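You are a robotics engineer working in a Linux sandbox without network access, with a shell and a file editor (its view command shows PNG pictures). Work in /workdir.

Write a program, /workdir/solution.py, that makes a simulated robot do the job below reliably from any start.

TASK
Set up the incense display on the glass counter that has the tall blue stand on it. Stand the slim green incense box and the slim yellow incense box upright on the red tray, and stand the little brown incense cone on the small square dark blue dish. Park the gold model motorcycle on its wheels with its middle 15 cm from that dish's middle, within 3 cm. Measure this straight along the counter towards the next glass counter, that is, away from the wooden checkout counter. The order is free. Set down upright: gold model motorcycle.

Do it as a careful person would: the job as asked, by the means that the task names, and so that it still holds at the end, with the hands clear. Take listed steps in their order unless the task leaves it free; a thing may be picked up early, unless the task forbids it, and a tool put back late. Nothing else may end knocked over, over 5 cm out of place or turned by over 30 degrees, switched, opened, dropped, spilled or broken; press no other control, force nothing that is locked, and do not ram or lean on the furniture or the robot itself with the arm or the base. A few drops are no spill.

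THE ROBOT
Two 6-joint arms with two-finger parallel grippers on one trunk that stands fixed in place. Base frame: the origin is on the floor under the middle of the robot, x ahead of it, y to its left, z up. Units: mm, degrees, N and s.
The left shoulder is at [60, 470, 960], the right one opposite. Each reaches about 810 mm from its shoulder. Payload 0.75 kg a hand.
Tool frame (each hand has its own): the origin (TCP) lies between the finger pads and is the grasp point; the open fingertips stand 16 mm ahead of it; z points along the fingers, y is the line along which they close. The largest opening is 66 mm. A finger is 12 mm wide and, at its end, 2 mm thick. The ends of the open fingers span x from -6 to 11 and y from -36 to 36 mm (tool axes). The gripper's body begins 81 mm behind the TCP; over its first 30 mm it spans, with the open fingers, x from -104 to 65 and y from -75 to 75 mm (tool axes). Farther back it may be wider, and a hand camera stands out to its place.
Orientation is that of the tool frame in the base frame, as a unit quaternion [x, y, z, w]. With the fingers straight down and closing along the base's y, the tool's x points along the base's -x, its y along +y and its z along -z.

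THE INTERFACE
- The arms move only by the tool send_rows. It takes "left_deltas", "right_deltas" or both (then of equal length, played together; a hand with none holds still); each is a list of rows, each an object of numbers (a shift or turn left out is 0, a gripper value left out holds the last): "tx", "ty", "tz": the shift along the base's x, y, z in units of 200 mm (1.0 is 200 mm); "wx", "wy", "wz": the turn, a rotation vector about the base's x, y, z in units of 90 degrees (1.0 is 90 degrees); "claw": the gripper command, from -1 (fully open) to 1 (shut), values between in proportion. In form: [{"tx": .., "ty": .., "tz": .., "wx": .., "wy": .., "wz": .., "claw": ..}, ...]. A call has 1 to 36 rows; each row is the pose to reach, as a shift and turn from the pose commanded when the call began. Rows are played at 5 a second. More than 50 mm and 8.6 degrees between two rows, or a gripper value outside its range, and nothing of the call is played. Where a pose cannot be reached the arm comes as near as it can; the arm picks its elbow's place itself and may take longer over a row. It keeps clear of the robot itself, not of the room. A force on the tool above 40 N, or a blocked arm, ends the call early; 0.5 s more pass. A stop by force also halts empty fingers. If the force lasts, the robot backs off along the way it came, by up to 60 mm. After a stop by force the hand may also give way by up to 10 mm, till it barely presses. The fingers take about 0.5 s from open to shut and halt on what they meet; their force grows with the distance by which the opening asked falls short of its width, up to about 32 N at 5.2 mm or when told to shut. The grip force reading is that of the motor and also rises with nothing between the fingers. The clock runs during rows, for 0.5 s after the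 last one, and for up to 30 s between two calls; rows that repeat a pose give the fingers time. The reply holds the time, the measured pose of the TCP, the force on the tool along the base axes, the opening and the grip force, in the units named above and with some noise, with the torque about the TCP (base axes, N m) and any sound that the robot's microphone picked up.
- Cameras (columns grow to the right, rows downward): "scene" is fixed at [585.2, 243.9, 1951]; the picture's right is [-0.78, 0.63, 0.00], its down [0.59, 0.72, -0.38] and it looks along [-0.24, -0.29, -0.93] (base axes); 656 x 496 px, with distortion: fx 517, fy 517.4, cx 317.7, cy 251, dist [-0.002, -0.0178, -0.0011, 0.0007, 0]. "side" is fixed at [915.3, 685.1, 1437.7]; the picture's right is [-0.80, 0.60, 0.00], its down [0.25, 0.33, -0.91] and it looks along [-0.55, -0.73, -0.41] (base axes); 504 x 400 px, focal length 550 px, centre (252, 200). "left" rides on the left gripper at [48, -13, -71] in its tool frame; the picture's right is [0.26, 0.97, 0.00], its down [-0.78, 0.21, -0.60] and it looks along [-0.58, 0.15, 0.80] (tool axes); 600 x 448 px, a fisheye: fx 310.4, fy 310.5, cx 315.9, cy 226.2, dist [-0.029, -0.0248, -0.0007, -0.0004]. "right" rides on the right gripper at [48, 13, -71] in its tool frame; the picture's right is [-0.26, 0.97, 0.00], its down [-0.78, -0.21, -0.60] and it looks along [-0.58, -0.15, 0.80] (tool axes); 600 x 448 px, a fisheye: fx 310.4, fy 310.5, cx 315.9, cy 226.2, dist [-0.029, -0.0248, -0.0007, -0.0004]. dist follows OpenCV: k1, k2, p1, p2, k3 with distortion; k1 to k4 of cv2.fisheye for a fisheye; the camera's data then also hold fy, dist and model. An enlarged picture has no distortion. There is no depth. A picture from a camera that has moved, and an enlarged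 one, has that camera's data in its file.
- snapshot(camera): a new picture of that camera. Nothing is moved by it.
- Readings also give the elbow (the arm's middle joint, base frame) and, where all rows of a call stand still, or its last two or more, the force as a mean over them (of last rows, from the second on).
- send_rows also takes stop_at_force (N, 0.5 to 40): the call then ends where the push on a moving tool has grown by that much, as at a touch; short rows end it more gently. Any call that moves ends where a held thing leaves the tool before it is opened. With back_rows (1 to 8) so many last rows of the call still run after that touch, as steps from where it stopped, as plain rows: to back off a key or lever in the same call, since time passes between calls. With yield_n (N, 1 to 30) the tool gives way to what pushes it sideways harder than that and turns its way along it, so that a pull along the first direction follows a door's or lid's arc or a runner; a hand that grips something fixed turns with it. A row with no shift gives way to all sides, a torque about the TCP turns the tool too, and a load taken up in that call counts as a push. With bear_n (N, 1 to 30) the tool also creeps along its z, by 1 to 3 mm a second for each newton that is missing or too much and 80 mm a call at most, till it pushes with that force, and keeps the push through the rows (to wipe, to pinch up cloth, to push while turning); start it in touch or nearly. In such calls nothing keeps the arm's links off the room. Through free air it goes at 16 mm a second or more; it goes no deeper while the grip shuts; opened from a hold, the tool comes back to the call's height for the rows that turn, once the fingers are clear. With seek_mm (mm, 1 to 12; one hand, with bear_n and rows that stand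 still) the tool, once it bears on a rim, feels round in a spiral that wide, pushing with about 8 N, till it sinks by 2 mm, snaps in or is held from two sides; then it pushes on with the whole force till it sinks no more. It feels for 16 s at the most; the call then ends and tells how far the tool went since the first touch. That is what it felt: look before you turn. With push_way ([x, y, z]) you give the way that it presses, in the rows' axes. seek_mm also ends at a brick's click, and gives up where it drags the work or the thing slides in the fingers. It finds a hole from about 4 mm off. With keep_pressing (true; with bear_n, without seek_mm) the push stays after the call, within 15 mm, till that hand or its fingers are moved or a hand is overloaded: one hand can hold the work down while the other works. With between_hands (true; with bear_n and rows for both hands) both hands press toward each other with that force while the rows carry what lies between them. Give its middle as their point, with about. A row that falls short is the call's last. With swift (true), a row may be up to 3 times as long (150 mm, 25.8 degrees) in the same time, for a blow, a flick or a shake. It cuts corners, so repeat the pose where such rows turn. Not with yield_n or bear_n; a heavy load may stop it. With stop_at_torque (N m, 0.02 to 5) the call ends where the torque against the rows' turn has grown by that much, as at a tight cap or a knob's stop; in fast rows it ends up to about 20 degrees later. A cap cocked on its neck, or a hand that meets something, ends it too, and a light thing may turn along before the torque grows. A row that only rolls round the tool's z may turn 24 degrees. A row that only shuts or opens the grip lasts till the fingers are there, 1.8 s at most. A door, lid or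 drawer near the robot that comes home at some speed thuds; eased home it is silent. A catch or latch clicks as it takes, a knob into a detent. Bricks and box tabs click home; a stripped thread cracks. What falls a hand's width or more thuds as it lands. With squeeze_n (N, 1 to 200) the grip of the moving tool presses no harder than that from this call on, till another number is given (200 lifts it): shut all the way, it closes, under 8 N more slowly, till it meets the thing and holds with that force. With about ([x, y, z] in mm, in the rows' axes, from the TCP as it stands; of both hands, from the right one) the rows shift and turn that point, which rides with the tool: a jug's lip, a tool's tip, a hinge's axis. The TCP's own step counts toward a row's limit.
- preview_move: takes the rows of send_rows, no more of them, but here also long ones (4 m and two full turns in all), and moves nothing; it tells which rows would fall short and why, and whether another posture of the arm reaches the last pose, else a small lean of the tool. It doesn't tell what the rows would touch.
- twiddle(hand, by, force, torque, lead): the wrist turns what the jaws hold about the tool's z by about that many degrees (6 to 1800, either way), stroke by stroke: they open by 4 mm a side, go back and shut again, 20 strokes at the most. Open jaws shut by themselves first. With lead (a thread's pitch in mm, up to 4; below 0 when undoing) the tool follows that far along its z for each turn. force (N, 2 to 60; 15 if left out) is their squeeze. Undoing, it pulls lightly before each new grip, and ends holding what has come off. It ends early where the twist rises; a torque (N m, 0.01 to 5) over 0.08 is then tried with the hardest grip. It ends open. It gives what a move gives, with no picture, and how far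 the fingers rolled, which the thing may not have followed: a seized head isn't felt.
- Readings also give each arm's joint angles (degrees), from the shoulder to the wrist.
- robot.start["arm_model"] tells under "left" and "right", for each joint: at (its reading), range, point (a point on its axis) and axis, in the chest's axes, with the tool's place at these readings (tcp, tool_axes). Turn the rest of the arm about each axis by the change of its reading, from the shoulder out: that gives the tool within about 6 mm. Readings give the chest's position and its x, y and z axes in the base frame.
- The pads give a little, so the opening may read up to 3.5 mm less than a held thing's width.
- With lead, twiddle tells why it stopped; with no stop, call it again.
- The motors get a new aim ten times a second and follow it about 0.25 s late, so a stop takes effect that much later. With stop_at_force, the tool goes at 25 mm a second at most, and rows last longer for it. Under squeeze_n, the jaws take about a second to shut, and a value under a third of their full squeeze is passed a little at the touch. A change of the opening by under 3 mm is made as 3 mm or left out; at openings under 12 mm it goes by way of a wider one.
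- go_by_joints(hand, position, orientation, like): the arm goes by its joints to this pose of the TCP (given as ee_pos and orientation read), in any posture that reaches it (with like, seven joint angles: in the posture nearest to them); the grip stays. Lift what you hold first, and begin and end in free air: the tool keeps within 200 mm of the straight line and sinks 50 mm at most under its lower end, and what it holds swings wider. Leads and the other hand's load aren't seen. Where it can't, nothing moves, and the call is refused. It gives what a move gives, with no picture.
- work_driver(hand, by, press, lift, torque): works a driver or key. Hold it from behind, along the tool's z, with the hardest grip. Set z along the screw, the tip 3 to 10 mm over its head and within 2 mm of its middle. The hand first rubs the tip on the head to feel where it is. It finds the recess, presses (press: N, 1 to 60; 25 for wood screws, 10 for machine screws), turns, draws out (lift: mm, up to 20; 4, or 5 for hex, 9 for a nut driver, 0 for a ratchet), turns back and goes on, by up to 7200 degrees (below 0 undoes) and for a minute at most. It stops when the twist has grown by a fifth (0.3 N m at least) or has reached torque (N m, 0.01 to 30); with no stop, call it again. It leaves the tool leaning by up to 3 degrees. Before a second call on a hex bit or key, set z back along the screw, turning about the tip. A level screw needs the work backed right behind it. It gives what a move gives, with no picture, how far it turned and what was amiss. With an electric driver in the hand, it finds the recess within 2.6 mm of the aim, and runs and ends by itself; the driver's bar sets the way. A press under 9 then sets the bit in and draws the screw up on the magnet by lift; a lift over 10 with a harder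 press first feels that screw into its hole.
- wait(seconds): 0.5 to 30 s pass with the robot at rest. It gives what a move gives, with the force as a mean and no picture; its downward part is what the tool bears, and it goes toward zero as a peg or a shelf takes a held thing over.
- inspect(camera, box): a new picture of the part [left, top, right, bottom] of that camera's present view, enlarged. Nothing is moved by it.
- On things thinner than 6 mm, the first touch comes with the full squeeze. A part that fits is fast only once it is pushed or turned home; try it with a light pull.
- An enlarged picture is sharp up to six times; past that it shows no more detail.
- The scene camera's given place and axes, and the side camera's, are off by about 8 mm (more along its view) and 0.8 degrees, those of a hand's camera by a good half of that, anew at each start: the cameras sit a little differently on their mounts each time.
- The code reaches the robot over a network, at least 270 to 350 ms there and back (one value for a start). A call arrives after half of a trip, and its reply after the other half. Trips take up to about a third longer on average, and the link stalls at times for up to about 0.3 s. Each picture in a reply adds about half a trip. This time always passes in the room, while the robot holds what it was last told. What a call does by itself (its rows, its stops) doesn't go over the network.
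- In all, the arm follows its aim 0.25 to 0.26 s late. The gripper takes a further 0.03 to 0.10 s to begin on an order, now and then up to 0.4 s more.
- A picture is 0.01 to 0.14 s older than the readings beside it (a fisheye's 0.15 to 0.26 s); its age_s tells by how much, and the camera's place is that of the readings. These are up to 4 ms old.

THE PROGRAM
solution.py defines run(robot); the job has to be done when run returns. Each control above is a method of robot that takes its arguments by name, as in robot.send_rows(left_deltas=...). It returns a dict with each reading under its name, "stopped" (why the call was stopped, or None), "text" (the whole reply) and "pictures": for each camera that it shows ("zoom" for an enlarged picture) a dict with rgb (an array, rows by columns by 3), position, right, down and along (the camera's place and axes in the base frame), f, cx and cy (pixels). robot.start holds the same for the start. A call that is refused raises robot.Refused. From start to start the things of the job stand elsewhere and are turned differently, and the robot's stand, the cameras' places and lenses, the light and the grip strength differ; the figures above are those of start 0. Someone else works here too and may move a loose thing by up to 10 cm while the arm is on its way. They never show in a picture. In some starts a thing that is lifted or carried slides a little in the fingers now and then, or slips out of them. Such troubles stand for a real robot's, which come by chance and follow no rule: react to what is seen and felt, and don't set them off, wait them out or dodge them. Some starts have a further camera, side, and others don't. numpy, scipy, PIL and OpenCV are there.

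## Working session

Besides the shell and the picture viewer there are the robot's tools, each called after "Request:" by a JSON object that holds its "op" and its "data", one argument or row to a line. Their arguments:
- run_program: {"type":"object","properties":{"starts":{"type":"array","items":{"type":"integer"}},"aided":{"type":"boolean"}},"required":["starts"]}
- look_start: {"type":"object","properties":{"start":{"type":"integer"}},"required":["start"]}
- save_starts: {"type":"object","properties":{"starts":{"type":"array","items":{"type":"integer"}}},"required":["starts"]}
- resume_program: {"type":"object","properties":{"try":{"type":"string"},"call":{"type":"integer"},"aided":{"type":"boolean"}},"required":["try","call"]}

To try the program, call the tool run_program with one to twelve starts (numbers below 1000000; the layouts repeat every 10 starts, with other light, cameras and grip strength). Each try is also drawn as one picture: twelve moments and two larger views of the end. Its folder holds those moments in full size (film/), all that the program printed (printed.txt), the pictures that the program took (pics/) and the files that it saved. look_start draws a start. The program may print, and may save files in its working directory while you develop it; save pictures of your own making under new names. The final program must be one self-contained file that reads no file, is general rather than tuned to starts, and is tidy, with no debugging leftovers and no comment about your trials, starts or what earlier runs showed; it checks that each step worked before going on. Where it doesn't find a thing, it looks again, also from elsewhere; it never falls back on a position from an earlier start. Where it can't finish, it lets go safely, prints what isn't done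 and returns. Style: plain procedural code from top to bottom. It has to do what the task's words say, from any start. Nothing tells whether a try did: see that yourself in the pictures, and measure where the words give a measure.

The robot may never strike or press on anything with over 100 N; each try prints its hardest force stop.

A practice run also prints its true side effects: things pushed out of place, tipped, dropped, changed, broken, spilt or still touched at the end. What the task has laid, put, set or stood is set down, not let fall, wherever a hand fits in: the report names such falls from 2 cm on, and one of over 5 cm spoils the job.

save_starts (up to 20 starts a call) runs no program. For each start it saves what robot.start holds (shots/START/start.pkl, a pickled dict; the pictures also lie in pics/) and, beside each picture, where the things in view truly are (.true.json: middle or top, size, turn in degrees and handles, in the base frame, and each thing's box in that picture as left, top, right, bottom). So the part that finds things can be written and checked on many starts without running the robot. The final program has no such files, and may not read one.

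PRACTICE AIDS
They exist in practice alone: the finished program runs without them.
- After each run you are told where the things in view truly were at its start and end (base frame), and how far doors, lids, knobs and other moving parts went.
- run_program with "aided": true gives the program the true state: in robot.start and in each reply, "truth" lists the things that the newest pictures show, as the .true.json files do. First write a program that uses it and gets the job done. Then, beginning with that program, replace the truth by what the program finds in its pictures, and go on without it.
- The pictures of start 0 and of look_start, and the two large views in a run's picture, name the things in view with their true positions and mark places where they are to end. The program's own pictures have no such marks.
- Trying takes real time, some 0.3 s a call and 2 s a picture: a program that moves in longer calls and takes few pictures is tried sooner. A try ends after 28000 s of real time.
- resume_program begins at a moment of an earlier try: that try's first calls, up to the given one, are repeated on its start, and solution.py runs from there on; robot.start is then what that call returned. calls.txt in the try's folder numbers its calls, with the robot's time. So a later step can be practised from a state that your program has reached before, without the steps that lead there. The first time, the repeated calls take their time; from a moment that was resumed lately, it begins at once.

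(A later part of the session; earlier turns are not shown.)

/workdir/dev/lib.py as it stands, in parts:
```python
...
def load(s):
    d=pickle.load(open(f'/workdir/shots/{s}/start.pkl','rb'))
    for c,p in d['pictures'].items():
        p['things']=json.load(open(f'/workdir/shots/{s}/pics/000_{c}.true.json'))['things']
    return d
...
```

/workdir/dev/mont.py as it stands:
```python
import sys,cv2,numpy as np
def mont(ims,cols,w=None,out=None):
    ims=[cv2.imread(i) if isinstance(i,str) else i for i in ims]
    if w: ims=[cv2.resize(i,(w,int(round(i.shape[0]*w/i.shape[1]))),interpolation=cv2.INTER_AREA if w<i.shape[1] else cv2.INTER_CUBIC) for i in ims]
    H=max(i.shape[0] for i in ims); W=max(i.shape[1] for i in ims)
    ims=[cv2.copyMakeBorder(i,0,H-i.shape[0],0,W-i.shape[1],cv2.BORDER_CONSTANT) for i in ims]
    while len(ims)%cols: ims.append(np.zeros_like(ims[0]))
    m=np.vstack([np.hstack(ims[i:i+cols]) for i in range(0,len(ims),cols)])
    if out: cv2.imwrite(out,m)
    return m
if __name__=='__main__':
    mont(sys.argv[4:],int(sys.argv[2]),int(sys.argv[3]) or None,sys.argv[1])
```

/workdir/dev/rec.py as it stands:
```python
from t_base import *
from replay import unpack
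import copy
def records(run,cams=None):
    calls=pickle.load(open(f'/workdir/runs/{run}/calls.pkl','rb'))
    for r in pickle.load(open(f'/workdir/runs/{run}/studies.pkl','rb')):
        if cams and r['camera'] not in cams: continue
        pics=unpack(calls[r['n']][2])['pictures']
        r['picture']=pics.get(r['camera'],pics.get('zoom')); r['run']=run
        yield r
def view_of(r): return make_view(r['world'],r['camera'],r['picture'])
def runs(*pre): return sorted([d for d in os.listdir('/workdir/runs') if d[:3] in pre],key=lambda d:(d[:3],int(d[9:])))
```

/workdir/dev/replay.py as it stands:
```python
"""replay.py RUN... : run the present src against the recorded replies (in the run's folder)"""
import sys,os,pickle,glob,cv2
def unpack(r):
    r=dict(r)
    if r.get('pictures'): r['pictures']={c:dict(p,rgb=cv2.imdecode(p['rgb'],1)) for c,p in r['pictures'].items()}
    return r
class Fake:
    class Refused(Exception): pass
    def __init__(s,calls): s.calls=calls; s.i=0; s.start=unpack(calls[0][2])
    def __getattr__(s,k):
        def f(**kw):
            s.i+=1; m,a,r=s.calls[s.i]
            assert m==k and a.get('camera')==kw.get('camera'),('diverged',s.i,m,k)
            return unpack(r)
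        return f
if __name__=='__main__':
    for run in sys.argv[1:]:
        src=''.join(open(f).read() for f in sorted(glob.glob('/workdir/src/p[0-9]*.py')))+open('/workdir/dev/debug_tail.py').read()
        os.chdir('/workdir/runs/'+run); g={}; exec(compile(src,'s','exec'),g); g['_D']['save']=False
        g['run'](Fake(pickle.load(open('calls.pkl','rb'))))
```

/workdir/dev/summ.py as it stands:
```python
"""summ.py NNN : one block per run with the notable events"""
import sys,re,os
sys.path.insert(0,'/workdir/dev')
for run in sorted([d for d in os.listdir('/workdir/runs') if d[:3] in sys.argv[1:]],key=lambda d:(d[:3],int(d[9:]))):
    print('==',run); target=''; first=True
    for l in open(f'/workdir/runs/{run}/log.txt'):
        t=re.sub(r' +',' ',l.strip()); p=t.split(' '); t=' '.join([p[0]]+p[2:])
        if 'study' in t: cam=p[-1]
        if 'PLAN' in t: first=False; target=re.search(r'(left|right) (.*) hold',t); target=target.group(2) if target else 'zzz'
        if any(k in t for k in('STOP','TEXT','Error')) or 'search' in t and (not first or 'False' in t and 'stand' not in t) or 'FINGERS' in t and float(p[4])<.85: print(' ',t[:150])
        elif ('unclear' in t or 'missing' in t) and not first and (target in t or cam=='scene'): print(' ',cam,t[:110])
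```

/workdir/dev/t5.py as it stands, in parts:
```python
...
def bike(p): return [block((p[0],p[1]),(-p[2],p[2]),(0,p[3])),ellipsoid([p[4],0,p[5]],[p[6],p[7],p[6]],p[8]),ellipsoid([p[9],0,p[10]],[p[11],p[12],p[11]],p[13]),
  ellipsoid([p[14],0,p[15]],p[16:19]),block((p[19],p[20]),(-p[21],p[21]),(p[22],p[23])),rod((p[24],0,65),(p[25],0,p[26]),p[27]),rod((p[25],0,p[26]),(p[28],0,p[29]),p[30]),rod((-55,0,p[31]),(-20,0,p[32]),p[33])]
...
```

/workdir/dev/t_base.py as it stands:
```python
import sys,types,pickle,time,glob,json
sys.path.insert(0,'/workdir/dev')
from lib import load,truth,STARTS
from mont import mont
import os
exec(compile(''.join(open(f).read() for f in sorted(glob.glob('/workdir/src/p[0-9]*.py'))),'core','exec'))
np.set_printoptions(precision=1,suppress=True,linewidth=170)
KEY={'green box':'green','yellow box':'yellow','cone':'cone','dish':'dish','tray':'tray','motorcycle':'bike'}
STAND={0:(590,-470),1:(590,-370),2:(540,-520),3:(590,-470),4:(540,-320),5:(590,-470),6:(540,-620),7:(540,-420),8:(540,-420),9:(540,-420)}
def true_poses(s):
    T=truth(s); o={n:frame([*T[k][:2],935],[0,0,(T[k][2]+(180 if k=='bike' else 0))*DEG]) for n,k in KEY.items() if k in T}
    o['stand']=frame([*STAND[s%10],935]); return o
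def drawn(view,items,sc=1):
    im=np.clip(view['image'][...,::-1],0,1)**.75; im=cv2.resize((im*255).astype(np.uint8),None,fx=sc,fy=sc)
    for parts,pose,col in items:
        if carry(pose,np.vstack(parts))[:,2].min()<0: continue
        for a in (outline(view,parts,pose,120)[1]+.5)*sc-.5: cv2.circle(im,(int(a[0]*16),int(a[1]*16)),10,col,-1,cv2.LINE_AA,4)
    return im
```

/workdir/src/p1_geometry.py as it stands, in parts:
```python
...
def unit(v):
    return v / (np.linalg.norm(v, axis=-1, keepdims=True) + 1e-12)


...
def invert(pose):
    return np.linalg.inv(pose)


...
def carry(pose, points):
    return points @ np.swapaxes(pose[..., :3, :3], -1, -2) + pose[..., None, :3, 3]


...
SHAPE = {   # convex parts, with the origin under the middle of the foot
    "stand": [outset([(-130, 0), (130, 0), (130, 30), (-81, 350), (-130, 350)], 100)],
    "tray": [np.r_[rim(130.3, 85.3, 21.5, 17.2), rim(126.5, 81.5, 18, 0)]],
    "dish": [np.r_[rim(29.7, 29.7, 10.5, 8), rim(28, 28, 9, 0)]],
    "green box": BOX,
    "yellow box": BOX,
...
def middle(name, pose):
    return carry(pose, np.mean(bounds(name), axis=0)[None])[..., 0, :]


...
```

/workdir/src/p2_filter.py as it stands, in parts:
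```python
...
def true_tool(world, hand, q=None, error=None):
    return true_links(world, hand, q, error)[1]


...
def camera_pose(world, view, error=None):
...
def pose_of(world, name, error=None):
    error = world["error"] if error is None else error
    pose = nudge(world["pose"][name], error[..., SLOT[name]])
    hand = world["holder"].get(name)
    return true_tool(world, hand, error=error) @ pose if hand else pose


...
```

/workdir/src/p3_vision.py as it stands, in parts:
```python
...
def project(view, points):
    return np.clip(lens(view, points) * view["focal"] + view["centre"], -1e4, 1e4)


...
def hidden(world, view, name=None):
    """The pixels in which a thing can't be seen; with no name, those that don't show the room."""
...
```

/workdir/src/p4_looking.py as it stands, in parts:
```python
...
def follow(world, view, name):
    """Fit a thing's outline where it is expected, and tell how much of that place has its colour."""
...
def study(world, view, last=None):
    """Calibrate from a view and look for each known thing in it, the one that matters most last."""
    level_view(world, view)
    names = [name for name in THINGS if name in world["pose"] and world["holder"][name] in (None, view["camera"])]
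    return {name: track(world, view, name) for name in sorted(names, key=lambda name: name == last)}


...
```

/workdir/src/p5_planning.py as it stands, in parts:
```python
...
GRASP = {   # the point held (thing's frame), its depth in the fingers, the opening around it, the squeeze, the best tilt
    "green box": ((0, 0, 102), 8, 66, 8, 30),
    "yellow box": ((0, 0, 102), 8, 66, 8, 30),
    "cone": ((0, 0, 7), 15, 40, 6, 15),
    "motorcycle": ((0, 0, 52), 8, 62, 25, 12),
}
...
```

Request:
{"op": "run_program", "data": {
  "starts": [1,6,12,15,14,17,18,19],
  "aided": true
}}

```text
start 1: the program ran to its end; ended at 288 s after 146 calls; force stops 0; side effects: none; picture: runs/010_start1/film.png
truly, at the start (base frame, mm): incense box middle [365.0, -213.0, 1005.0], turned 30.0 degrees; rolling tray top [576.0, -97.0, 939.0], turned 87.0 degrees; incense box middle [434.0, -40.0, 1005.0], turned 162.0 degrees; incense cone middle [378.0, -42.0, 951.0], turned -11.0 degrees; incense dish top [467.0, 86.0, 939.0], turned -180.0 degrees; gold motorcycle ornament middle [384.0, 212.0, 980.0], turned -180.0 degrees; far case glass top top [595.0, -85.0, 935.0], turned 90.0 degrees; incense dish middle [467.0, 86.0, 939.0], turned -180.0 degrees; rolling paper box middle [430.0, 474.0, 1000.0], turned 92.0 degrees; pouch pack middle [561.0, -318.0, 1147.0], turned 90.0 degrees; rolling paper box middle [430.0, 474.0, 974.0], turned 90.0 degrees; blue counter display middle [590.0, -370.0, 1110.0], turned 90.0 degrees; rolling tray middle [576.0, -97.0, 944.0], turned 87.0 degrees; rolling paper box middle [430.0, 474.0, 948.0], turned 84.0 degrees; glass pipe middle [456.0, 139.0, 729.0], turned 89.0 degrees; glass pipe middle [461.0, 235.0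, 729.0], turned 86.0 degrees
truly, at the end (base frame, mm): incense box middle [600.0, -56.0, 1009.0], turned 45.0 degrees; rolling tray top [576.0, -97.0, 939.0], turned 86.0 degrees; incense box middle [553.0, -140.0, 1009.0], turned 105.0 degrees; incense cone middle [466.0, 87.0, 955.0], turned 38.0 degrees; incense dish top [467.0, 86.0, 939.0], turned 180.0 degrees; gold motorcycle ornament middle [468.0, 236.0, 980.0], turned 180.0 degrees; far case glass top top [595.0, -85.0, 935.0], turned 90.0 degrees; rolling paper box middle [430.0, 474.0, 1000.0], turned 92.0 degrees; rolling paper box middle [430.0, 474.0, 974.0], turned 90.0 degrees; cone carton middle [410.0, -650.0, 1107.0], turned 92.0 degrees; rolling paper box middle [430.0, 474.0, 948.0], turned 84.0 degrees; blue counter display middle [590.0, -370.0, 1110.0], turned 90.0 degrees; cone carton middle [410.0, -650.0, 992.0], turned 92.0 degrees; pouch pack middle [561.0, -318.0, 1147.0], turned 90.0 degrees
Trying again: moved: cone
Trying again: moved: cone
The display is set up.
calls 146, robot time 287, cpu 29

start 6: the program ran to its end; ended at 328 s after 164 calls; force stops 0; side effects: none; picture: runs/010_start6/film.png
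truly, at the start (base frame, mm): incense box middle [412.0, -374.0, 1005.0], turned -42.0 degrees; rolling tray top [701.0, -269.0, 939.0], turned 160.0 degrees; incense box middle [494.0, -264.0, 1005.0], turned -84.0 degrees; incense cone middle [517.0, -23.0, 951.0], turned 72.0 degrees; incense dish top [510.0, -102.0, 939.0], turned -180.0 degrees; gold motorcycle ornament middle [567.0, 113.0, 980.0], turned -180.0 degrees; far case glass top top [545.0, -335.0, 935.0], turned 90.0 degrees; lighter carton middle [400.0, 700.0, 1065.0], turned 110.0 degrees; incense dish middle [510.0, -102.0, 939.0], turned -180.0 degrees; glass taster middle [582.0, 579.0, 1034.0], turned 100.0 degrees; glass taster middle [577.0, 605.0, 1034.0], turned 100.0 degrees; rolling paper box middle [531.0, 280.0, 1000.0], turned 92.0 degrees; glass taster middle [573.0, 632.0, 1034.0], turned 100.0 degrees; glass taster middle [568.0, 658.0, 1034.0], turned 100.0 degrees; rolling paper box middle [531.0, 280.0, 974.0], turned 90.0 degrees; glass taster middle [612.0, 584.0, 1034.0], turned 100.0 degrees
truly, at the end (base frame, mm): incense box middle [732.0, -304.0, 1009.0], turned -75.0 degrees; rolling tray top [701.0, -269.0, 939.0], turned 160.0 degrees; incense box middle [634.0, -265.0, 1009.0], turned -59.0 degrees; incense cone middle [509.0, -102.0, 955.0], turned 72.0 degrees; incense dish top [510.0, -102.0, 939.0], turned 180.0 degrees; gold motorcycle ornament middle [502.0, 49.0, 980.0], turned -180.0 degrees; far case glass top top [545.0, -335.0, 935.0], turned 90.0 degrees; blue counter display middle [540.0, -620.0, 1110.0], turned 90.0 degrees; lighter carton middle [400.0, 700.0, 1065.0], turned 110.0 degrees; rolling paper box middle [531.0, 280.0, 1000.0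], turned 92.0 degrees; rolling paper box middle [531.0, 280.0, 974.0], turned 90.0 degrees; pouch pack middle [577.0, -568.0, 1062.0], turned 90.0 degrees; rolling paper box middle [531.0, 280.0, 948.0], turned 84.0 degrees
The display is set up.
calls 164, robot time 327, cpu 26

start 12: the program ran to its end; ended at 342 s after 172 calls; force stops 0; side effects: none; picture: runs/010_start12/film.png
truly, at the start (base frame, mm): incense box middle [393.0, -203.0, 1005.0], turned -11.0 degrees; rolling tray top [615.0, -82.0, 939.0], turned -128.0 degrees; incense box middle [370.0, 27.0, 1005.0], turned -16.0 degrees; incense cone middle [295.0, 151.0, 951.0], turned 107.0 degrees; incense dish top [547.0, 150.0, 939.0], turned 180.0 degrees; gold motorcycle ornament middle [370.0, 261.0, 980.0], turned 180.0 degrees; far case glass top top [545.0, -235.0, 935.0], turned 90.0 degrees; incense dish middle [547.0, 150.0, 939.0], turned 180.0 degrees; rolling paper box middle [380.0, 515.0, 1000.0], turned 92.0 degrees; rolling paper box middle [380.0, 515.0, 974.0], turned 90.0 degrees; rolling paper box middle [380.0, 515.0, 948.0], turned 84.0 degrees; rolling tray middle [615.0, -82.0, 944.0], turned -128.0 degrees; glass pipe middle [404.0, 180.0, 729.0], turned 89.0 degrees; glass pipe middle [406.0, -11.0, 729.0], turned 89.0 degrees; glass pipe middle [407.0, 275.0, 729.0], turned 89.0 degrees; glass pipe middle [416.0, -107.0, 729.0], turned 89.0 degrees
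truly, at the end (base frame, mm): incense box middle [561.0, -119.0, 1009.0], turned -60.0 degrees; rolling tray top [615.0, -82.0, 939.0], turned -128.0 degrees; incense box middle [643.0, -81.0, 1009.0], turned -60.0 degrees; incense cone middle [547.0, 150.0, 955.0], turned 23.0 degrees; incense dish top [547.0, 150.0, 939.0], turned 180.0 degrees; gold motorcycle ornament middle [546.0, 298.0, 980.0], turned -180.0 degrees; far case glass top top [545.0, -235.0, 935.0], turned 90.0 degrees; rolling paper box middle [380.0, 515.0, 1000.0], turned 92.0 degrees; rolling paper box middle [380.0, 515.0, 974.0], turned 90.0 degrees; rolling paper box middle [380.0, 515.0, 948.0], turned 84.0 degrees; blue counter display middle [540.0, -520.0, 1110.0], turned 90.0 degrees; pouch pack middle [577.0, -468.0, 1062.0], turned 90.0 degrees; cone carton middle [360.0, -800.0, 1107.0], turned 92.0 degrees; lighter carton middle [400.0, 800.0, 1065.0], turned 110.0 degrees; cone carton middle [360.0, -800.0, 992.0], turned 92.0 degrees
The display is set up.
calls 172, robot time 342, cpu 25

start 15: the program ran to its end; ended at 240 s after 118 calls; force stops 0; side effects: rolling tray was pushed out of place; picture: runs/010_start15/film.png
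truly, at the start (base frame, mm): incense box middle [400.0, -283.0, 1005.0], turned -180.0 degrees; rolling tray top [596.0, -91.0, 939.0], turned 80.0 degrees; incense box middle [392.0, -198.0, 1005.0], turned -4.0 degrees; incense cone middle [371.0, 13.0, 951.0], turned 180.0 degrees; incense dish top [455.0, 147.0, 939.0], turned -180.0 degrees; gold motorcycle ornament middle [439.0, 228.0, 980.0], turned -180.0 degrees; far case glass top top [595.0, -185.0, 935.0], turned 90.0 degrees; incense dish middle [455.0, 147.0, 939.0], turned -180.0 degrees; pouch pack middle [561.0, -418.0, 1147.0], turned 90.0 degrees; rolling tray middle [596.0, -91.0, 944.0], turned 80.0 degrees; blue counter display middle [590.0, -470.0, 1110.0], turned 90.0 degrees; pouch pack middle [562.0, -476.0, 1147.0], turned 90.0 degrees; pouch pack middle [627.0, -418.0, 1062.0], turned 90.0 degrees; glass pipe middle [462.0, -152.0, 729.0], turned 87.0 degrees; glass pipe middle [456.0, -247.0, 729.0], turned 90.0 degrees; glass pipe middle [456.0, 39.0, 729.0], turned 89.0 degrees
truly, at the end (base frame, mm): incense box middle [400.0, -283.0, 1005.0], turned -180.0 degrees; rolling tray top [846.0, -177.0, 939.0], turned 91.0 degrees; incense box middle [735.0, -211.0, 1005.0], turned 15.0 degrees; incense cone middle [453.0, 146.0, 955.0], turned -76.0 degrees; incense dish top [455.0, 147.0, 939.0], turned -180.0 degrees; gold motorcycle ornament middle [454.0, 297.0, 980.0], turned -180.0 degrees; far case glass top top [595.0, -185.0, 935.0], turned 90.0 degrees; rolling paper box middle [430.0, 479.0, 1000.0], turned 92.0 degrees; rolling paper box middle [430.0, 479.0, 974.0], turned 90.0 degrees; rolling paper box middle [430.0, 479.0, 948.0], turned 84.0 degrees; blue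 counter display middle [590.0, -470.0, 1110.0], turned 90.0 degrees; pouch pack middle [561.0, -418.0, 1147.0], turned 90.0 degrees; pouch pack middle [562.0, -476.0, 1147.0], turned 90.0 degrees; cone carton middle [410.0, -750.0, 1107.0], turned 92.0 degrees; cone carton middle [410.0, -750.0, 992.0], turned 92.0 degrees
Trying again: the place of the green box is out of reach
Trying again: moved: cone
Not in place: green box, yellow box
calls 118, robot time 239, cpu 24

start 14: the program ran to its end; ended at 300 s after 166 calls; force stops 0; side effects: incense box tipped; rolling tray was pushed out of place; picture: runs/010_start14/film.png
truly, at the start (base frame, mm): incense box middle [313.0, -125.0, 1005.0], turned -14.0 degrees; rolling tray top [581.0, -51.0, 939.0], turned -83.0 degrees; incense box middle [323.0, 43.0, 1005.0], turned 176.0 degrees; incense cone middle [386.0, 162.0, 951.0], turned -93.0 degrees; incense dish top [549.0, 164.0, 939.0], turned -180.0 degrees; gold motorcycle ornament middle [442.0, 292.0, 980.0], turned -180.0 degrees; far case glass top top [545.0, -35.0, 935.0], turned 90.0 degrees; cone carton middle [360.0, -600.0, 1107.0], turned 92.0 degrees; blue counter display middle [540.0, -320.0, 1110.0], turned 90.0 degrees; pouch pack middle [511.0, -384.0, 1147.0], turned 90.0 degrees; pouch pack middle [512.0, -326.0, 1147.0], turned 90.0 degrees; cone carton middle [360.0, -600.0, 992.0], turned 92.0 degrees; pouch pack middle [511.0, -268.0, 1147.0], turned 90.0 degrees; pouch pack middle [579.0, -384.0, 1062.0], turned 90.0 degrees; pouch pack middle [577.0, -326.0, 1062.0], turned 90.0 degrees; incense dish middle [549.0, 164.0, 939.0], turned -180.0 degrees
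truly, at the end (base frame, mm): incense box middle [601.0, 1.0, 1009.0], turned 46.0 degrees; rolling tray top [646.0, -51.0, 939.0], turned -67.0 degrees; incense box middle [606.0, -48.0, 968.0], turned 100.0 degrees; incense cone middle [550.0, 164.0, 955.0], turned -76.0 degrees; incense dish top [550.0, 164.0, 939.0], turned -180.0 degrees; gold motorcycle ornament middle [551.0, 314.0, 980.0], turned -179.0 degrees; far case glass top top [545.0, -35.0, 935.0], turned 90.0 degrees; cone carton middle [360.0, -600.0, 1107.0], turned 92.0 degrees; cone carton middle [360.0, -600.0, 992.0], turned 92.0 degrees; blue counter display middle [540.0, -320.0, 1110.0], turned 90.0 degrees; rolling paper box middle [420.0, 580.0, 1000.0], turned 92.0 degrees; pouch pack middle [511.0, -384.0, 1147.0], turned 90.0 degrees; rolling paper box middle [420.0, 580.0, 974.0], turned 90.0 degrees; pouch pack middle [512.0, -326.0, 1147.0], turned 90.0 degrees; rolling paper box middle [420.0, 580.0, 948.0], turned 84.0 degrees; pouch pack middle [511.0, -268.0, 1147.0], turned 90.0 degrees
Trying again: the place of the green box is out of reach
Not in place: green box
calls 166, robot time 300, cpu 29

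start 17: the program ran to its end; ended at 247 s after 126 calls; force stops 0; side effects: none; picture: runs/010_start17/film.png
truly, at the start (base frame, mm): incense box middle [423.0, -231.0, 1005.0], turned -28.0 degrees; rolling tray top [633.0, -75.0, 939.0], turned -92.0 degrees; incense box middle [298.0, -49.0, 1005.0], turned -97.0 degrees; incense cone middle [289.0, 144.0, 951.0], turned -52.0 degrees; incense dish top [599.0, 152.0, 939.0], turned 180.0 degrees; gold motorcycle ornament middle [338.0, 230.0, 980.0], turned 180.0 degrees; far case glass top top [545.0, -135.0, 935.0], turned 90.0 degrees; pouch pack middle [511.0, -368.0, 1147.0], turned 90.0 degrees; blue counter display middle [540.0, -420.0, 1110.0], turned 90.0 degrees; incense dish middle [599.0, 152.0, 939.0], turned 180.0 degrees; rolling tray middle [633.0, -75.0, 944.0], turned -92.0 degrees; pouch pack middle [512.0, -426.0, 1147.0], turned 90.0 degrees; pouch pack middle [577.0, -368.0, 1062.0], turned 90.0 degrees; glass pipe middle [412.0, -102.0, 729.0], turned 87.0 degrees; glass pipe middle [416.0, -7.0, 729.0], turned 89.0 degrees; glass pipe middle [406.0, -198.0, 729.0], turned 90.0 degrees
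truly, at the end (base frame, mm): incense box middle [614.0, -74.0, 1009.0], turned 30.0 degrees; rolling tray top [633.0, -75.0, 939.0], turned -92.0 degrees; incense box middle [589.0, -160.0, 1009.0], turned -165.0 degrees; incense cone middle [599.0, 150.0, 955.0], turned -122.0 degrees; incense dish top [599.0, 152.0, 939.0], turned 180.0 degrees; gold motorcycle ornament middle [594.0, 301.0, 980.0], turned -178.0 degrees; far case glass top top [545.0, -135.0, 935.0], turned 90.0 degrees; rolling paper box middle [380.0, 528.0, 1000.0], turned 92.0 degrees; rolling paper box middle [380.0, 528.0, 974.0], turned 90.0 degrees; blue counter display middle [540.0, -420.0, 1110.0], turned 90.0 degrees; rolling paper box middle [380.0, 528.0, 948.0], turned 84.0 degrees; cone carton middle [360.0, -700.0, 1107.0], turned 92.0 degrees; pouch pack middle [512.0, -426.0, 1147.0], turned 90.0 degrees; pouch pack middle [511.0, -485.0, 1147.0], turned 90.0 degrees; pouch pack middle [511.0, -368.0, 1147.0], turned 90.0 degrees; cone carton middle [360.0, -700.0, 992.0], turned 92.0 degrees
The display is set up.
calls 126, robot time 246, cpu 23

start 18: the program ran to its end; ended at 247 s after 125 calls; force stops 0; side effects: none; picture: runs/010_start18/film.png
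truly, at the start (base frame, mm): incense box middle [369.0, -225.0, 1005.0], turned 158.0 degrees; rolling tray top [548.0, -79.0, 939.0], turned -121.0 degrees; incense box middle [293.0, 67.0, 1005.0], turned 58.0 degrees; incense cone middle [350.0, 242.0, 951.0], turned -144.0 degrees; incense dish top [549.0, 151.0, 939.0], turned -180.0 degrees; gold motorcycle ornament middle [406.0, 397.0, 980.0], turned -180.0 degrees; far case glass top top [545.0, -135.0, 935.0], turned 90.0 degrees; blue counter display middle [540.0, -420.0, 1110.0], turned 90.0 degrees; pouch pack middle [512.0, -426.0, 1147.0], turned 90.0 degrees; pouch pack middle [511.0, -368.0, 1147.0], turned 90.0 degrees; pouch pack middle [511.0, -484.0, 1147.0], turned 90.0 degrees; pouch pack middle [577.0, -426.0, 1062.0], turned 90.0 degrees; cone carton middle [360.0, -700.0, 1107.0], turned 92.0 degrees; pouch pack middle [577.0, -368.0, 1062.0], turned 90.0 degrees; pouch pack middle [579.0, -484.0, 1062.0], turned 90.0 degrees; incense dish middle [549.0, 151.0, 939.0], turned -180.0 degrees
truly, at the end (base frame, mm): incense box middle [509.0, -105.0, 1009.0], turned -135.0 degrees; rolling tray top [549.0, -78.0, 939.0], turned -121.0 degrees; incense box middle [551.0, -33.0, 1009.0], turned 45.0 degrees; incense cone middle [548.0, 151.0, 955.0], turned -147.0 degrees; incense dish top [549.0, 151.0, 939.0], turned -180.0 degrees; gold motorcycle ornament middle [551.0, 300.0, 980.0], turned -180.0 degrees; far case glass top top [545.0, -135.0, 935.0], turned 90.0 degrees; rolling paper box middle [380.0, 554.0, 1000.0], turned 92.0 degrees; rolling paper box middle [380.0, 554.0, 974.0], turned 90.0 degrees; blue counter display middle [540.0, -420.0, 1110.0], turned 90.0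 degrees; rolling paper box middle [380.0, 554.0, 948.0], turned 84.0 degrees; cone carton middle [360.0, -700.0, 1107.0], turned 92.0 degrees; pouch pack middle [512.0, -426.0, 1147.0], turned 90.0 degrees; pouch pack middle [511.0, -484.0, 1147.0], turned 90.0 degrees; pouch pack middle [511.0, -368.0, 1147.0], turned 90.0 degrees; cone carton middle [360.0, -700.0, 992.0], turned 92.0 degrees
The display is set up.
calls 125, robot time 247, cpu 24

start 19: the program ran to its end; ended at 251 s after 131 calls; force stops 0; side effects: none; picture: runs/010_start19/film.png
truly, at the start (base frame, mm): incense box middle [465.0, -256.0, 1005.0], turned -27.0 degrees; rolling tray top [653.0, -174.0, 939.0], turned 169.0 degrees; incense box middle [424.0, -80.0, 1005.0], turned 11.0 degrees; incense cone middle [391.0, 105.0, 951.0], turned -58.0 degrees; incense dish top [553.0, 132.0, 939.0], turned 180.0 degrees; gold motorcycle ornament middle [431.0, 317.0, 980.0], turned 180.0 degrees; far case glass top top [545.0, -135.0, 935.0], turned 90.0 degrees; incense dish middle [553.0, 132.0, 939.0], turned 180.0 degrees; pouch pack middle [511.0, -368.0, 1147.0], turned 90.0 degrees; blue counter display middle [540.0, -420.0, 1110.0], turned 90.0 degrees; pouch pack middle [512.0, -426.0, 1147.0], turned 90.0 degrees; pouch pack middle [577.0, -368.0, 1062.0], turned 90.0 degrees; rolling paper box middle [483.0, 480.0, 1000.0], turned 92.0 degrees; glass pipe middle [412.0, -102.0, 729.0], turned 87.0 degrees; glass pipe middle [416.0, -7.0, 729.0], turned 89.0 degrees; glass pipe middle [406.0, 89.0, 729.0], turned 89.0 degrees
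truly, at the end (base frame, mm): incense box middle [595.0, -142.0, 1009.0], turned 14.0 degrees; rolling tray top [653.0, -174.0, 939.0], turned 169.0 degrees; incense box middle [670.0, -178.0, 1009.0], turned 0.0 degrees; incense cone middle [553.0, 132.0, 955.0], turned -47.0 degrees; incense dish top [553.0, 132.0, 939.0], turned 180.0 degrees; gold motorcycle ornament middle [555.0, 282.0, 980.0], turned -180.0 degrees; far case glass top top [545.0, -135.0, 935.0], turned 90.0 degrees; blue counter display middle [540.0, -420.0, 1110.0], turned 90.0 degrees; cone carton middle [360.0, -700.0, 1107.0], turned 92.0 degrees; pouch pack middle [512.0, -426.0, 1147.0], turned 90.0 degrees; pouch pack middle [511.0, -485.0, 1147.0], turned 90.0 degrees; pouch pack middle [511.0, -368.0, 1147.0], turned 90.0 degrees; rolling paper box middle [483.0, 480.0, 1000.0], turned 92.0 degrees; rolling paper box middle [483.0, 480.0, 974.0], turned 90.0 degrees; cone carton middle [360.0, -700.0, 992.0], turned 92.0 degrees; rolling paper box middle [483.0, 480.0, 948.0], turned 84.0 degrees
The display is set up.
calls 131, robot time 250, cpu 23
```

```bash
cd /workdir && python3 dev/summ.py 010 | cut -c1-110 | head -90; echo; sed -n '/PUT_DOWN right green/,/WITHDRAW/p' runs/010_start15/log.txt | grep -E "green|round|exactly|straight|tray" | cut -c1-120 | head -40
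```

```text
== 010_start1
  scene 35 tray unclear m0.23 v0.37 c0.94 e[-2.5 1. -0.2] y-1 t0/0
  35 search scene tray False [573.5 -96. 934.8] e[-2.5 1. -0.2] y-1 t0/0
  scene 38 tray unclear m0.29 v0.42 c0.93 e[-2.4 1.1 -0.2] y-1 t0/0
  38 search scene tray False [573.5 -95.9 934.8] e[-2.4 1.1 -0.2] y-1 t0/0
  scene 76 cone missing m0.48 v0.33 c0.22 e[-3.3 1.5 0.4] y0 t0/0
  76 search scene cone False [374.7 -40.5 935.4] e[-3.3 1.5 0.4] y0 t0/0
  80 search scene cone True [376. -40.7 935. ] e[-2. 1.3 0. ] y0 t0/0
  scene 88 cone missing m0.15 v0.32 c0.08 e[-3. 1.3 0.1] y0 t0/0
  88 search scene cone False [375. -40.7 935.1] e[-3. 1.3 0.1] y0 t0/0
  92 search scene cone True [376. -40.7 935. ] e[-2. 1.3 0. ] y0 t0/0
  left 107 cone missing m0.36 v0.65 c0.27 e[-2.9 0.8 -0. ] y0 t1/1 HELD
  left 109 cone missing m0.22 v0.63 c0.06 e[-1.2 0.2 1.2] y0 t1/1 HELD
  scene 110 dish unclear m0.48 v0.31 c0.79 e[-2.9 0.9 0.5] y0 t0/0
  110 search scene dish False [464. 86.9 935. ] e[-2.9 0.9 0.5] y0 t0/0
  left 112 cone missing m0.07 v1.00 c0.02 e[-1.4 0.2 1.5] y0 t1/0 HELD
== 010_start6
  30 search scene stand False
  33 search scene stand False
  42 search scene stand False
  45 search scene stand False
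  51 search scene stand False
  53 search scene stand False
  54 search side stand False
  56 search left stand False
  59 search right stand False
  63 search scene stand False
  66 search scene stand False
  75 search scene stand False
  78 search scene stand False
  84 search scene stand False
  86 search scene stand False
  87 search side stand False
  89 search left stand False
  92 search right stand False
  96 search scene stand False
  99 search scene stand False
  110 search scene stand False
  114 search scene stand False
  120 search scene stand False
  122 search scene stand False
  123 search side stand False
  125 search left stand False
  128 search right stand False
  132 search scene stand False
  135 search scene stand False
  left 138 motorcycle unclear m0.55 v0.46 c0.81 e[-1.9 1.3 0.2] y-180 t0/0
  138 search left motorcycle False [565.1 114.3 935.2] e[-1.9 1.3 0.2] y-180 t0/0
  left 142 motorcycle unclear m0.52 v0.47 c0.77 e[-1.6 1.7 0.6] y-180 t0/0 HELD
  left 144 motorcycle unclear m0.53 v0.46 c0.86 e[-1.5 0.6 -9.3] y180 t0/5 HELD
  145 search scene stand False
  left 148 motorcycle unclear m0.52 v0.47 c0.86 e[-1.9 1.1 -9.4] y179 t0/6 HELD
  149 search scene stand False
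  155 search scene stand False
  157 search scene stand False
  158 search side stand False
  left 160 motorcycle missing m0.50 v0.38 c0.46 e[-0.8 1.3 -0. ] y-179 t0/0
  160 search left stand False
  163 search right stand False
== 010_start12
  30 search scene stand False
  33 search scene stand False
  44 search scene stand False
  49 search scene stand False
  55 search scene stand False
  57 search scene stand False
  58 search side stand False
  60 search left stand False
  63 search right stand False
  67 search scene stand False
  70 search scene stand False
  79 search scene stand False
  83 search scene stand False
  89 search scene stand False
  91 search scene stand False
  92 search side stand False
  94 search left stand False
  97 search right stand False
  101 search scene stand False
  104 search scene stand False
  115 search scene stand False
  118 search scene stand False
  124 search scene stand False
  126 search scene stand False
  127 search side stand False
  129 search left stand False
  132 search right stand False
  136 search scene stand False
  139 search scene stand False
  left 146 motorcycle unclear m0.35 v0.53 c0.64 e[ 0.2 -0.1 16.8] y-1 t1/1 HELD

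  32   60.7 PUT_DOWN right green box
  33   67.9   round right [ 580.8  -28.  1076.9] miss [ 1.1 -1.   0.1 -0.3 -0.7 -0.7] w39.4
  34   67.9       green box   unclear m0.36 v0.44 c0.76 e[ 7.1  6.2 23.2] y-0 t1/12 HELD
  35   67.9       tray        missing m0.00 v0.56 c0.31 e[-77.4 -10.3  -0.1] y8 t0/0 
  35   67.9   search scene tray True [667.3 -82.8 935. ] e[-2.7 -0.8 -0. ] y-0 t0/0
  36   74.0   round right [ 649.7  -57.5 1074.1] miss [-1.  -1.1 -0.7  0.2  0.2  0.2] w39.4
  37   74.0       green box   seen    m0.66 v0.43 c0.77 e[ 0.9 -2.4 27.5] y0 t2/6 HELD
  38   74.0       tray        missing m0.21 v0.64 c0.49 e[-77.7  33.3  -0. ] y5 t0/0 
  38   74.0   search scene tray True [ 743.6 -117.3  935. ] e[-1.4 -1.3 -0. ] y0 t0/0
  39   80.7   round right [ 743.2 -213.8 1073.2] miss [ 0.9 -1.1  0.8 -0.1 -0.   0.1] w39.4
  40   80.7       green box   unclear m0.39 v0.41 c0.83 e[ 5.5 -1.7 26.3] y1 t0/10 HELD
  41   80.7       tray        missing m0.00 v0.70 c0.32 e[-97.5  59.9  -0. ] y-23 t0/0 
  41   80.7   search scene tray False [ 743.5 -117.1  935. ] e[-97.5  59.9  -0. ] y-23 t0/0
```

```bash
cd /workdir && cat > dev/slips.py <<'EOF'
from rec import *
for run in runs(*sys.argv[1:]):
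    out=[];cur=None
    for r in pickle.load(open(f'/workdir/runs/{run}/studies.pkl','rb')):
        w=r['world']; n=next((n for n,h in w['holder'].items() if h==r['camera']),None)
        if not n: continue
        T=true_tool(w,r['camera']); key={'cone':'incense cone','motorcycle':'gold motorcycle ornament'}.get(n,'incense box')
        ts=[t for t in r['truth'] if t['name']==key]
        if not ts: continue
        t=min(ts,key=lambda t:np.linalg.norm(T[:3,3]-t['centre']))
        if n!=cur: out.append('| '+n[:4]); cur=n
        g=carry(T,np.array([[5.5,0,GRASP[n][1]]]))[0]
        out.append('%d:%.0f/%d'%(r['n'],t['centre'][2]-g[2]+GRASP[n][0][2]-{'cone':16,'motorcycle':45}.get(n,70),t['tilt']))
    print(run[9:],*out)
EOF
python3 dev/slips.py 008 009 010; cd runs; python3 ../dev/mont.py ../v/m.png 3 500 010_start15/o032_right.jpg 010_start15/o034_right.jpg 010_start15/o035_scene.jpg 010_start12/o146_left.jpg 010_start1/o109_left.jpg 010_start6/o144_left.jpg; grep -E "^3[0-4] " 010_start15/calls.txt | cut -c1-200; grep -h TEXT 010*/log.txt | head
```

```text
0 | yell 32:-2/0 34:-3/0 37:-4/0 | gree 55:-2/0 57:-2/0 60:-3/0 | cone 79:1/0 81:2/3 84:0/3 | moto 103:2/1 105:1/3 108:1/1
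1 | yell 26:-2/1 28:-0/1 31:-2/0 | gree 106:1/2 108:2/1 111:4/0 | cone 139:-1/1 141:-1/4 145:-1/3
2 | gree 26:0/1 28:-1/1 31:-1/0 | yell 60:1/0 62:1/0 66:2/1 | cone 100:1/0 102:1/4 105:1/5 | moto 124:2/1 126:-5/1 129:-6/2
3 | gree 35:-2/1 37:1/1 40:-1/0 | yell 68:-1/1 70:3/1 74:-0/1 | cone 93:-1/1 95:-2/2 98:-2/4 | moto 157:-0/1 159:0/0 162:-1/1
4 | yell 26:-2/1 28:-5/2 32:-2/1 | gree 61:1/1 64:-0/2 67:1/1 | cone 85:2/0 87:3/0 90:1/1 | moto 109:2/1 111:2/5 114:2/1
5 | gree 26:1/0 28:2/0 32:-1/2 | yell 50:1/0 52:4/1 56:1/0 | cone 89:-2/5 91:-0/5 94:-2/4 | moto 129:1/0 132:-4/2 135:-5/0
6
7 | yell 26:2/3 28:2/2 31:4/2 | gree 49:-1/1 51:0/1 55:-0/0 | cone 74:0/0 77:-1/0 80:-0/1 | moto 99:0/1 101:-0/1 105:-1/1
8 | gree 38:3/2 40:2/1 43:3/0 | yell 60:1/1 62:1/1 65:0/0 | cone 83:3/0 85:6/1 88:3/6 | moto 107:1/1 109:1/3 112:0/1
9 | gree 25:-2/1 27:-3/0 34:-2/1 | yell 51:-1/2 53:-1/2 56:-1/2 | cone 81:-1/0 83:2/2 87:1/4 | moto 106:-0/1 108:1/1 111:-1/3
1 | yell 32:-0/0 34:2/0 37:1/0 | gree 57:0/1 59:1/0 62:0/0 | cone 107:4/1 109:4/1 112:2/0 | moto 133:2/1 135:2/0 138:2/1
6 | yell 39:1/0 41:3/1 44:2/0 | gree 72:3/0 74:3/1 77:1/0 | cone 107:1/0 109:1/1 113:2/1 | moto 142:3/0 144:4/5 148:4/6
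12 | gree 41:1/0 43:-1/0 48:-1/0 | yell 76:3/0 78:2/1 82:3/0 | cone 112:1/0 114:-0/1 117:-0/0 | moto 146:-16/1 148:-17/0 155:-16/0
14 | yell 32:0/1 34:-1/2 38:-0/1 | gree 58:1/1 60:-32/19 65:-31/26 | cone 100:2/0 102:3/1 106:1/1 | moto 141:2/0 143:2/1 147:1/1
15 | gree 32:-23/0 34:-21/12 37:-23/6 40:-22/10 | cone 76:-0/1 79:-1/1 83:0/1 | moto 104:1/1 106:1/0 109:1/0
17 | yell 32:2/1 34:-0/1 38:1/1 | gree 58:-4/0 60:-5/1 64:-4/0 | cone 85:-0/0 88:-0/0 91:-0/1 | moto 112:1/1 114:1/0 118:0/1
18 | gree 32:-2/1 34:-3/0 37:-1/1 | yell 57:2/0 59:4/0 62:2/0 | cone 83:1/0 85:2/0 88:1/1 | moto 110:2/1 112:2/0 116:0/0
19 | gree 32:-0/0 34:-1/1 39:-1/0 | yell 61:-1/1 63:-1/1 68:-1/0 | cone 90:1/0 92:3/1 95:2/0 | moto 117:-0/0 119:1/1 123:-0/1
30 57.7 s send_rows
31 60.7 s send_rows
32 61.1 s snapshot
33 67.9 s send_rows
34 68.4 s snapshot
```

View /workdir/v/m.png

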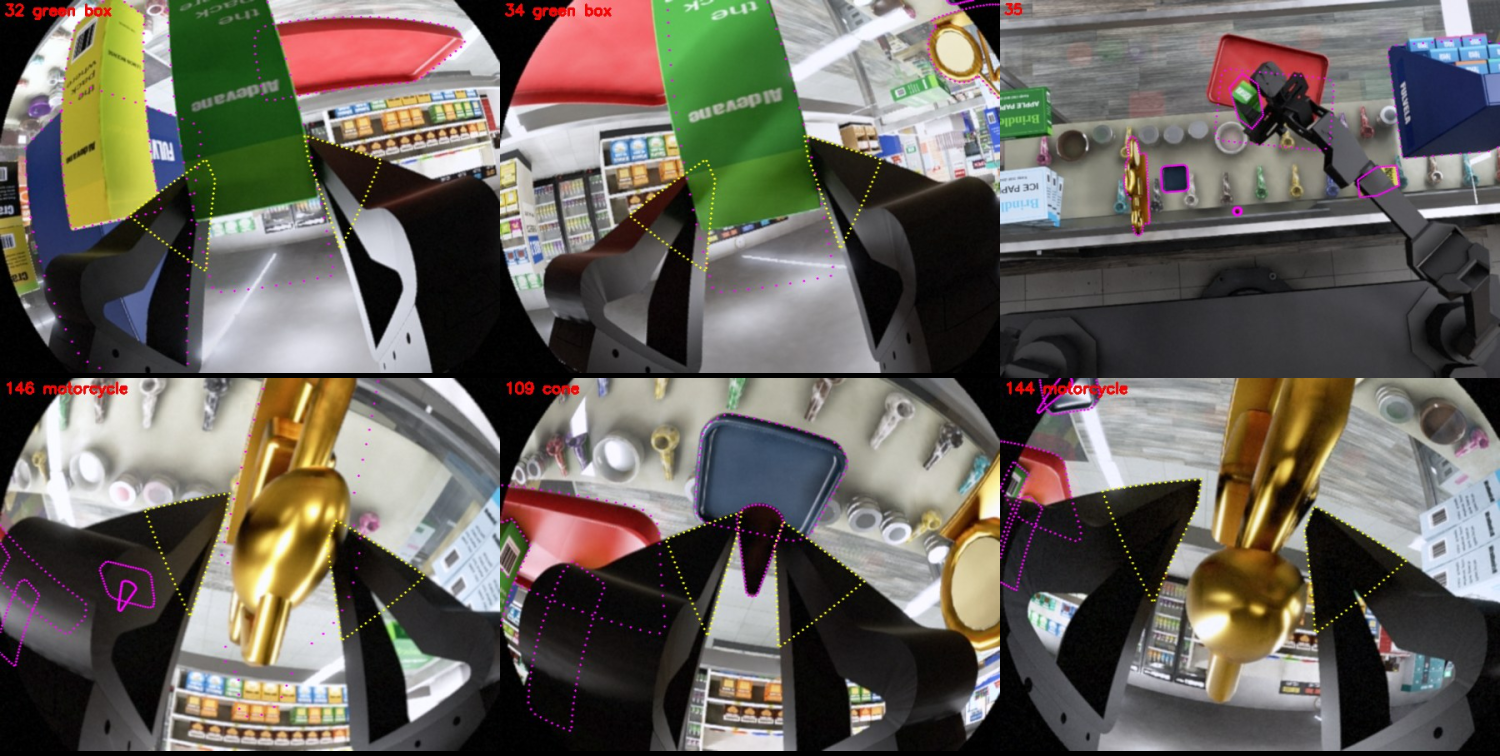

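```bash
cd /workdir/runs; grep -E "study|stand" 010_start12/log.txt | head -12; ls 010_start12/o0[0-2]* 010_start6/o0[0-2]* | tr '\n' ' '; python3 ../dev/mont.py ../v/m.png 3 500 010_start12/o003_scene.jpg $(ls 010_start12/o0[0-2]*right.jpg | head -2) 010_start6/o003_scene.jpg $(ls 010_start6/o0[0-2]*right.jpg | head -2)
```

```text
   3    8.8   study scene
   3    8.8   search scene stand False  
   9    8.8   study side
   9    8.8   search side stand False  
  12   19.3   study right
  12   19.3   search right stand False  
  14   24.3   study right
  14   24.3   search right stand False  
  17   29.1   study left
  17   29.1   search left stand False  
  19   33.8   study left
  19   33.8   search left stand False  
010_start12/o003_scene.jpg 010_start12/o009_side.jpg 010_start12/o012_right.jpg 010_start12/o014_right.jpg 010_start12/o017_left.jpg 010_start12/o019_left.jpg 010_start12/o020_scene.jpg 010_start12/o021_side.jpg 010_start12/o023_left.jpg 010_start12/o026_right.jpg 010_start12/o029_right.jpg 010_start6/o003_scene.jpg 010_start6/o009_side.jpg 010_start6/o012_right.jpg 010_start6/o014_right.jpg 010_start6/o017_left.jpg 010_start6/o019_left.jpg 010_start6/o020_scene.jpg 010_start6/o021_side.jpg 010_start6/o023_left.jpg 010_start6/o026_right.jpg 010_start6/o029_right.jpg 
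```

View /workdir/v/m.png

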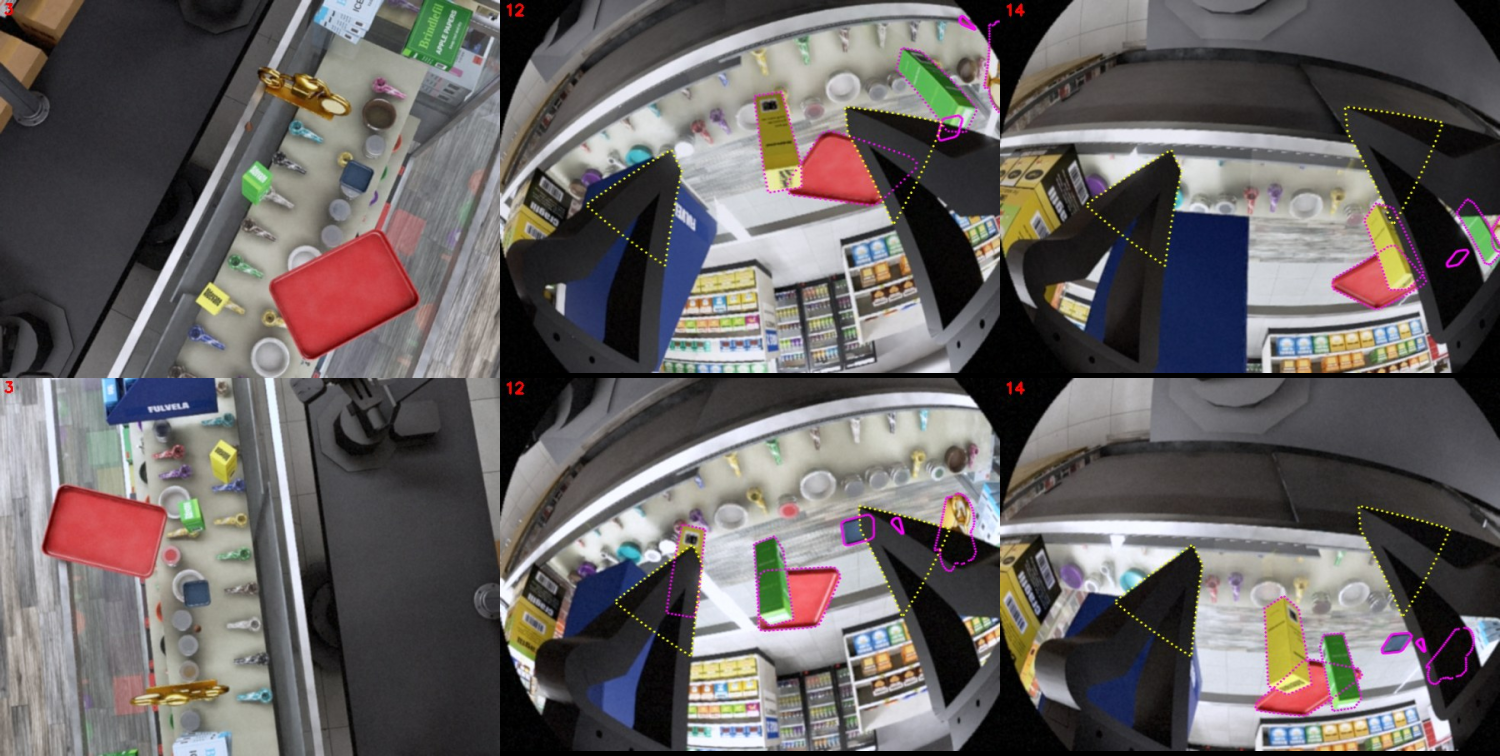

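```bash
cd /workdir && cat > dev/u6.py <<'EOF'
from rec import *
B=[]
for run in runs('010'):
    if run.endswith('t6'): continue
    R=list(records(run,('left','side')))
    for r in R:
        w=r['world']
        if 'motorcycle' not in w['pose'] or w['holder']['motorcycle']: continue
        v=view_of(r); study(w,v); f=follow(w,v,'motorcycle')
        if not f: continue
        P=invert(camera_pose(w,v))@pose_of(w,'motorcycle'); c=middle('motorcycle',P); d=np.linalg.norm(c)
        e=unit(invert(P)[:3,3]-[0,0,45])
        B.append(dict(view={k:v[k] for k in v if k!='mask'}|{'mask':{'motorcycle':v['mask']['motorcycle']}},P=P,cov=hidden(w,v,'motorcycle'),d=d/v['focal'][0],e=e,f=f))
pickle.dump(B,open('v/bike.pkl','wb')); print(len(B))
def crop(b):
    v=b['view']; px=project(v,carry(b['P'],np.vstack(SHAPE['motorcycle']))); c=(px.min(0)+px.max(0))/2; h=np.ptp(px,axis=0).max()*.55; sc=520/(2*h)
    im=drawn(v,[(SHAPE['motorcycle'],b['P'],(255,0,255))],sc)
    return cv2.getRectSubPix(im,(520,520),tuple(c*sc))
side=sorted([b for b in B if b['f']['visible']>.6 and abs(b['e'][1])>.5],key=lambda b:b['d'])
top=sorted([b for b in B if b['f']['visible']>.6 and abs(b['e'][1])<.5],key=lambda b:b['d'])
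mont([crop(b) for b in side[:8:2]+top[:9:6]],3,None,'v/m.png')
print([(b['e'].round(1),round(b['d'],2)) for b in side[:8:2]+top[:9:6]])
EOF
python3 dev/u6.py
```

```text
70
[(array([-0.6, -0.8,  0.2]), np.float64(0.68)), (array([-0.6, -0.7,  0.4]), np.float64(0.84)), (array([0.5, 0.6, 0.6]), np.float64(1.16)), (array([0.5, 0.6, 0.6]), np.float64(1.17)), (array([-0.6, -0.1,  0.8]), np.float64(0.29)), (array([-0.6, -0.1,  0.8]), np.float64(0.36))]
```

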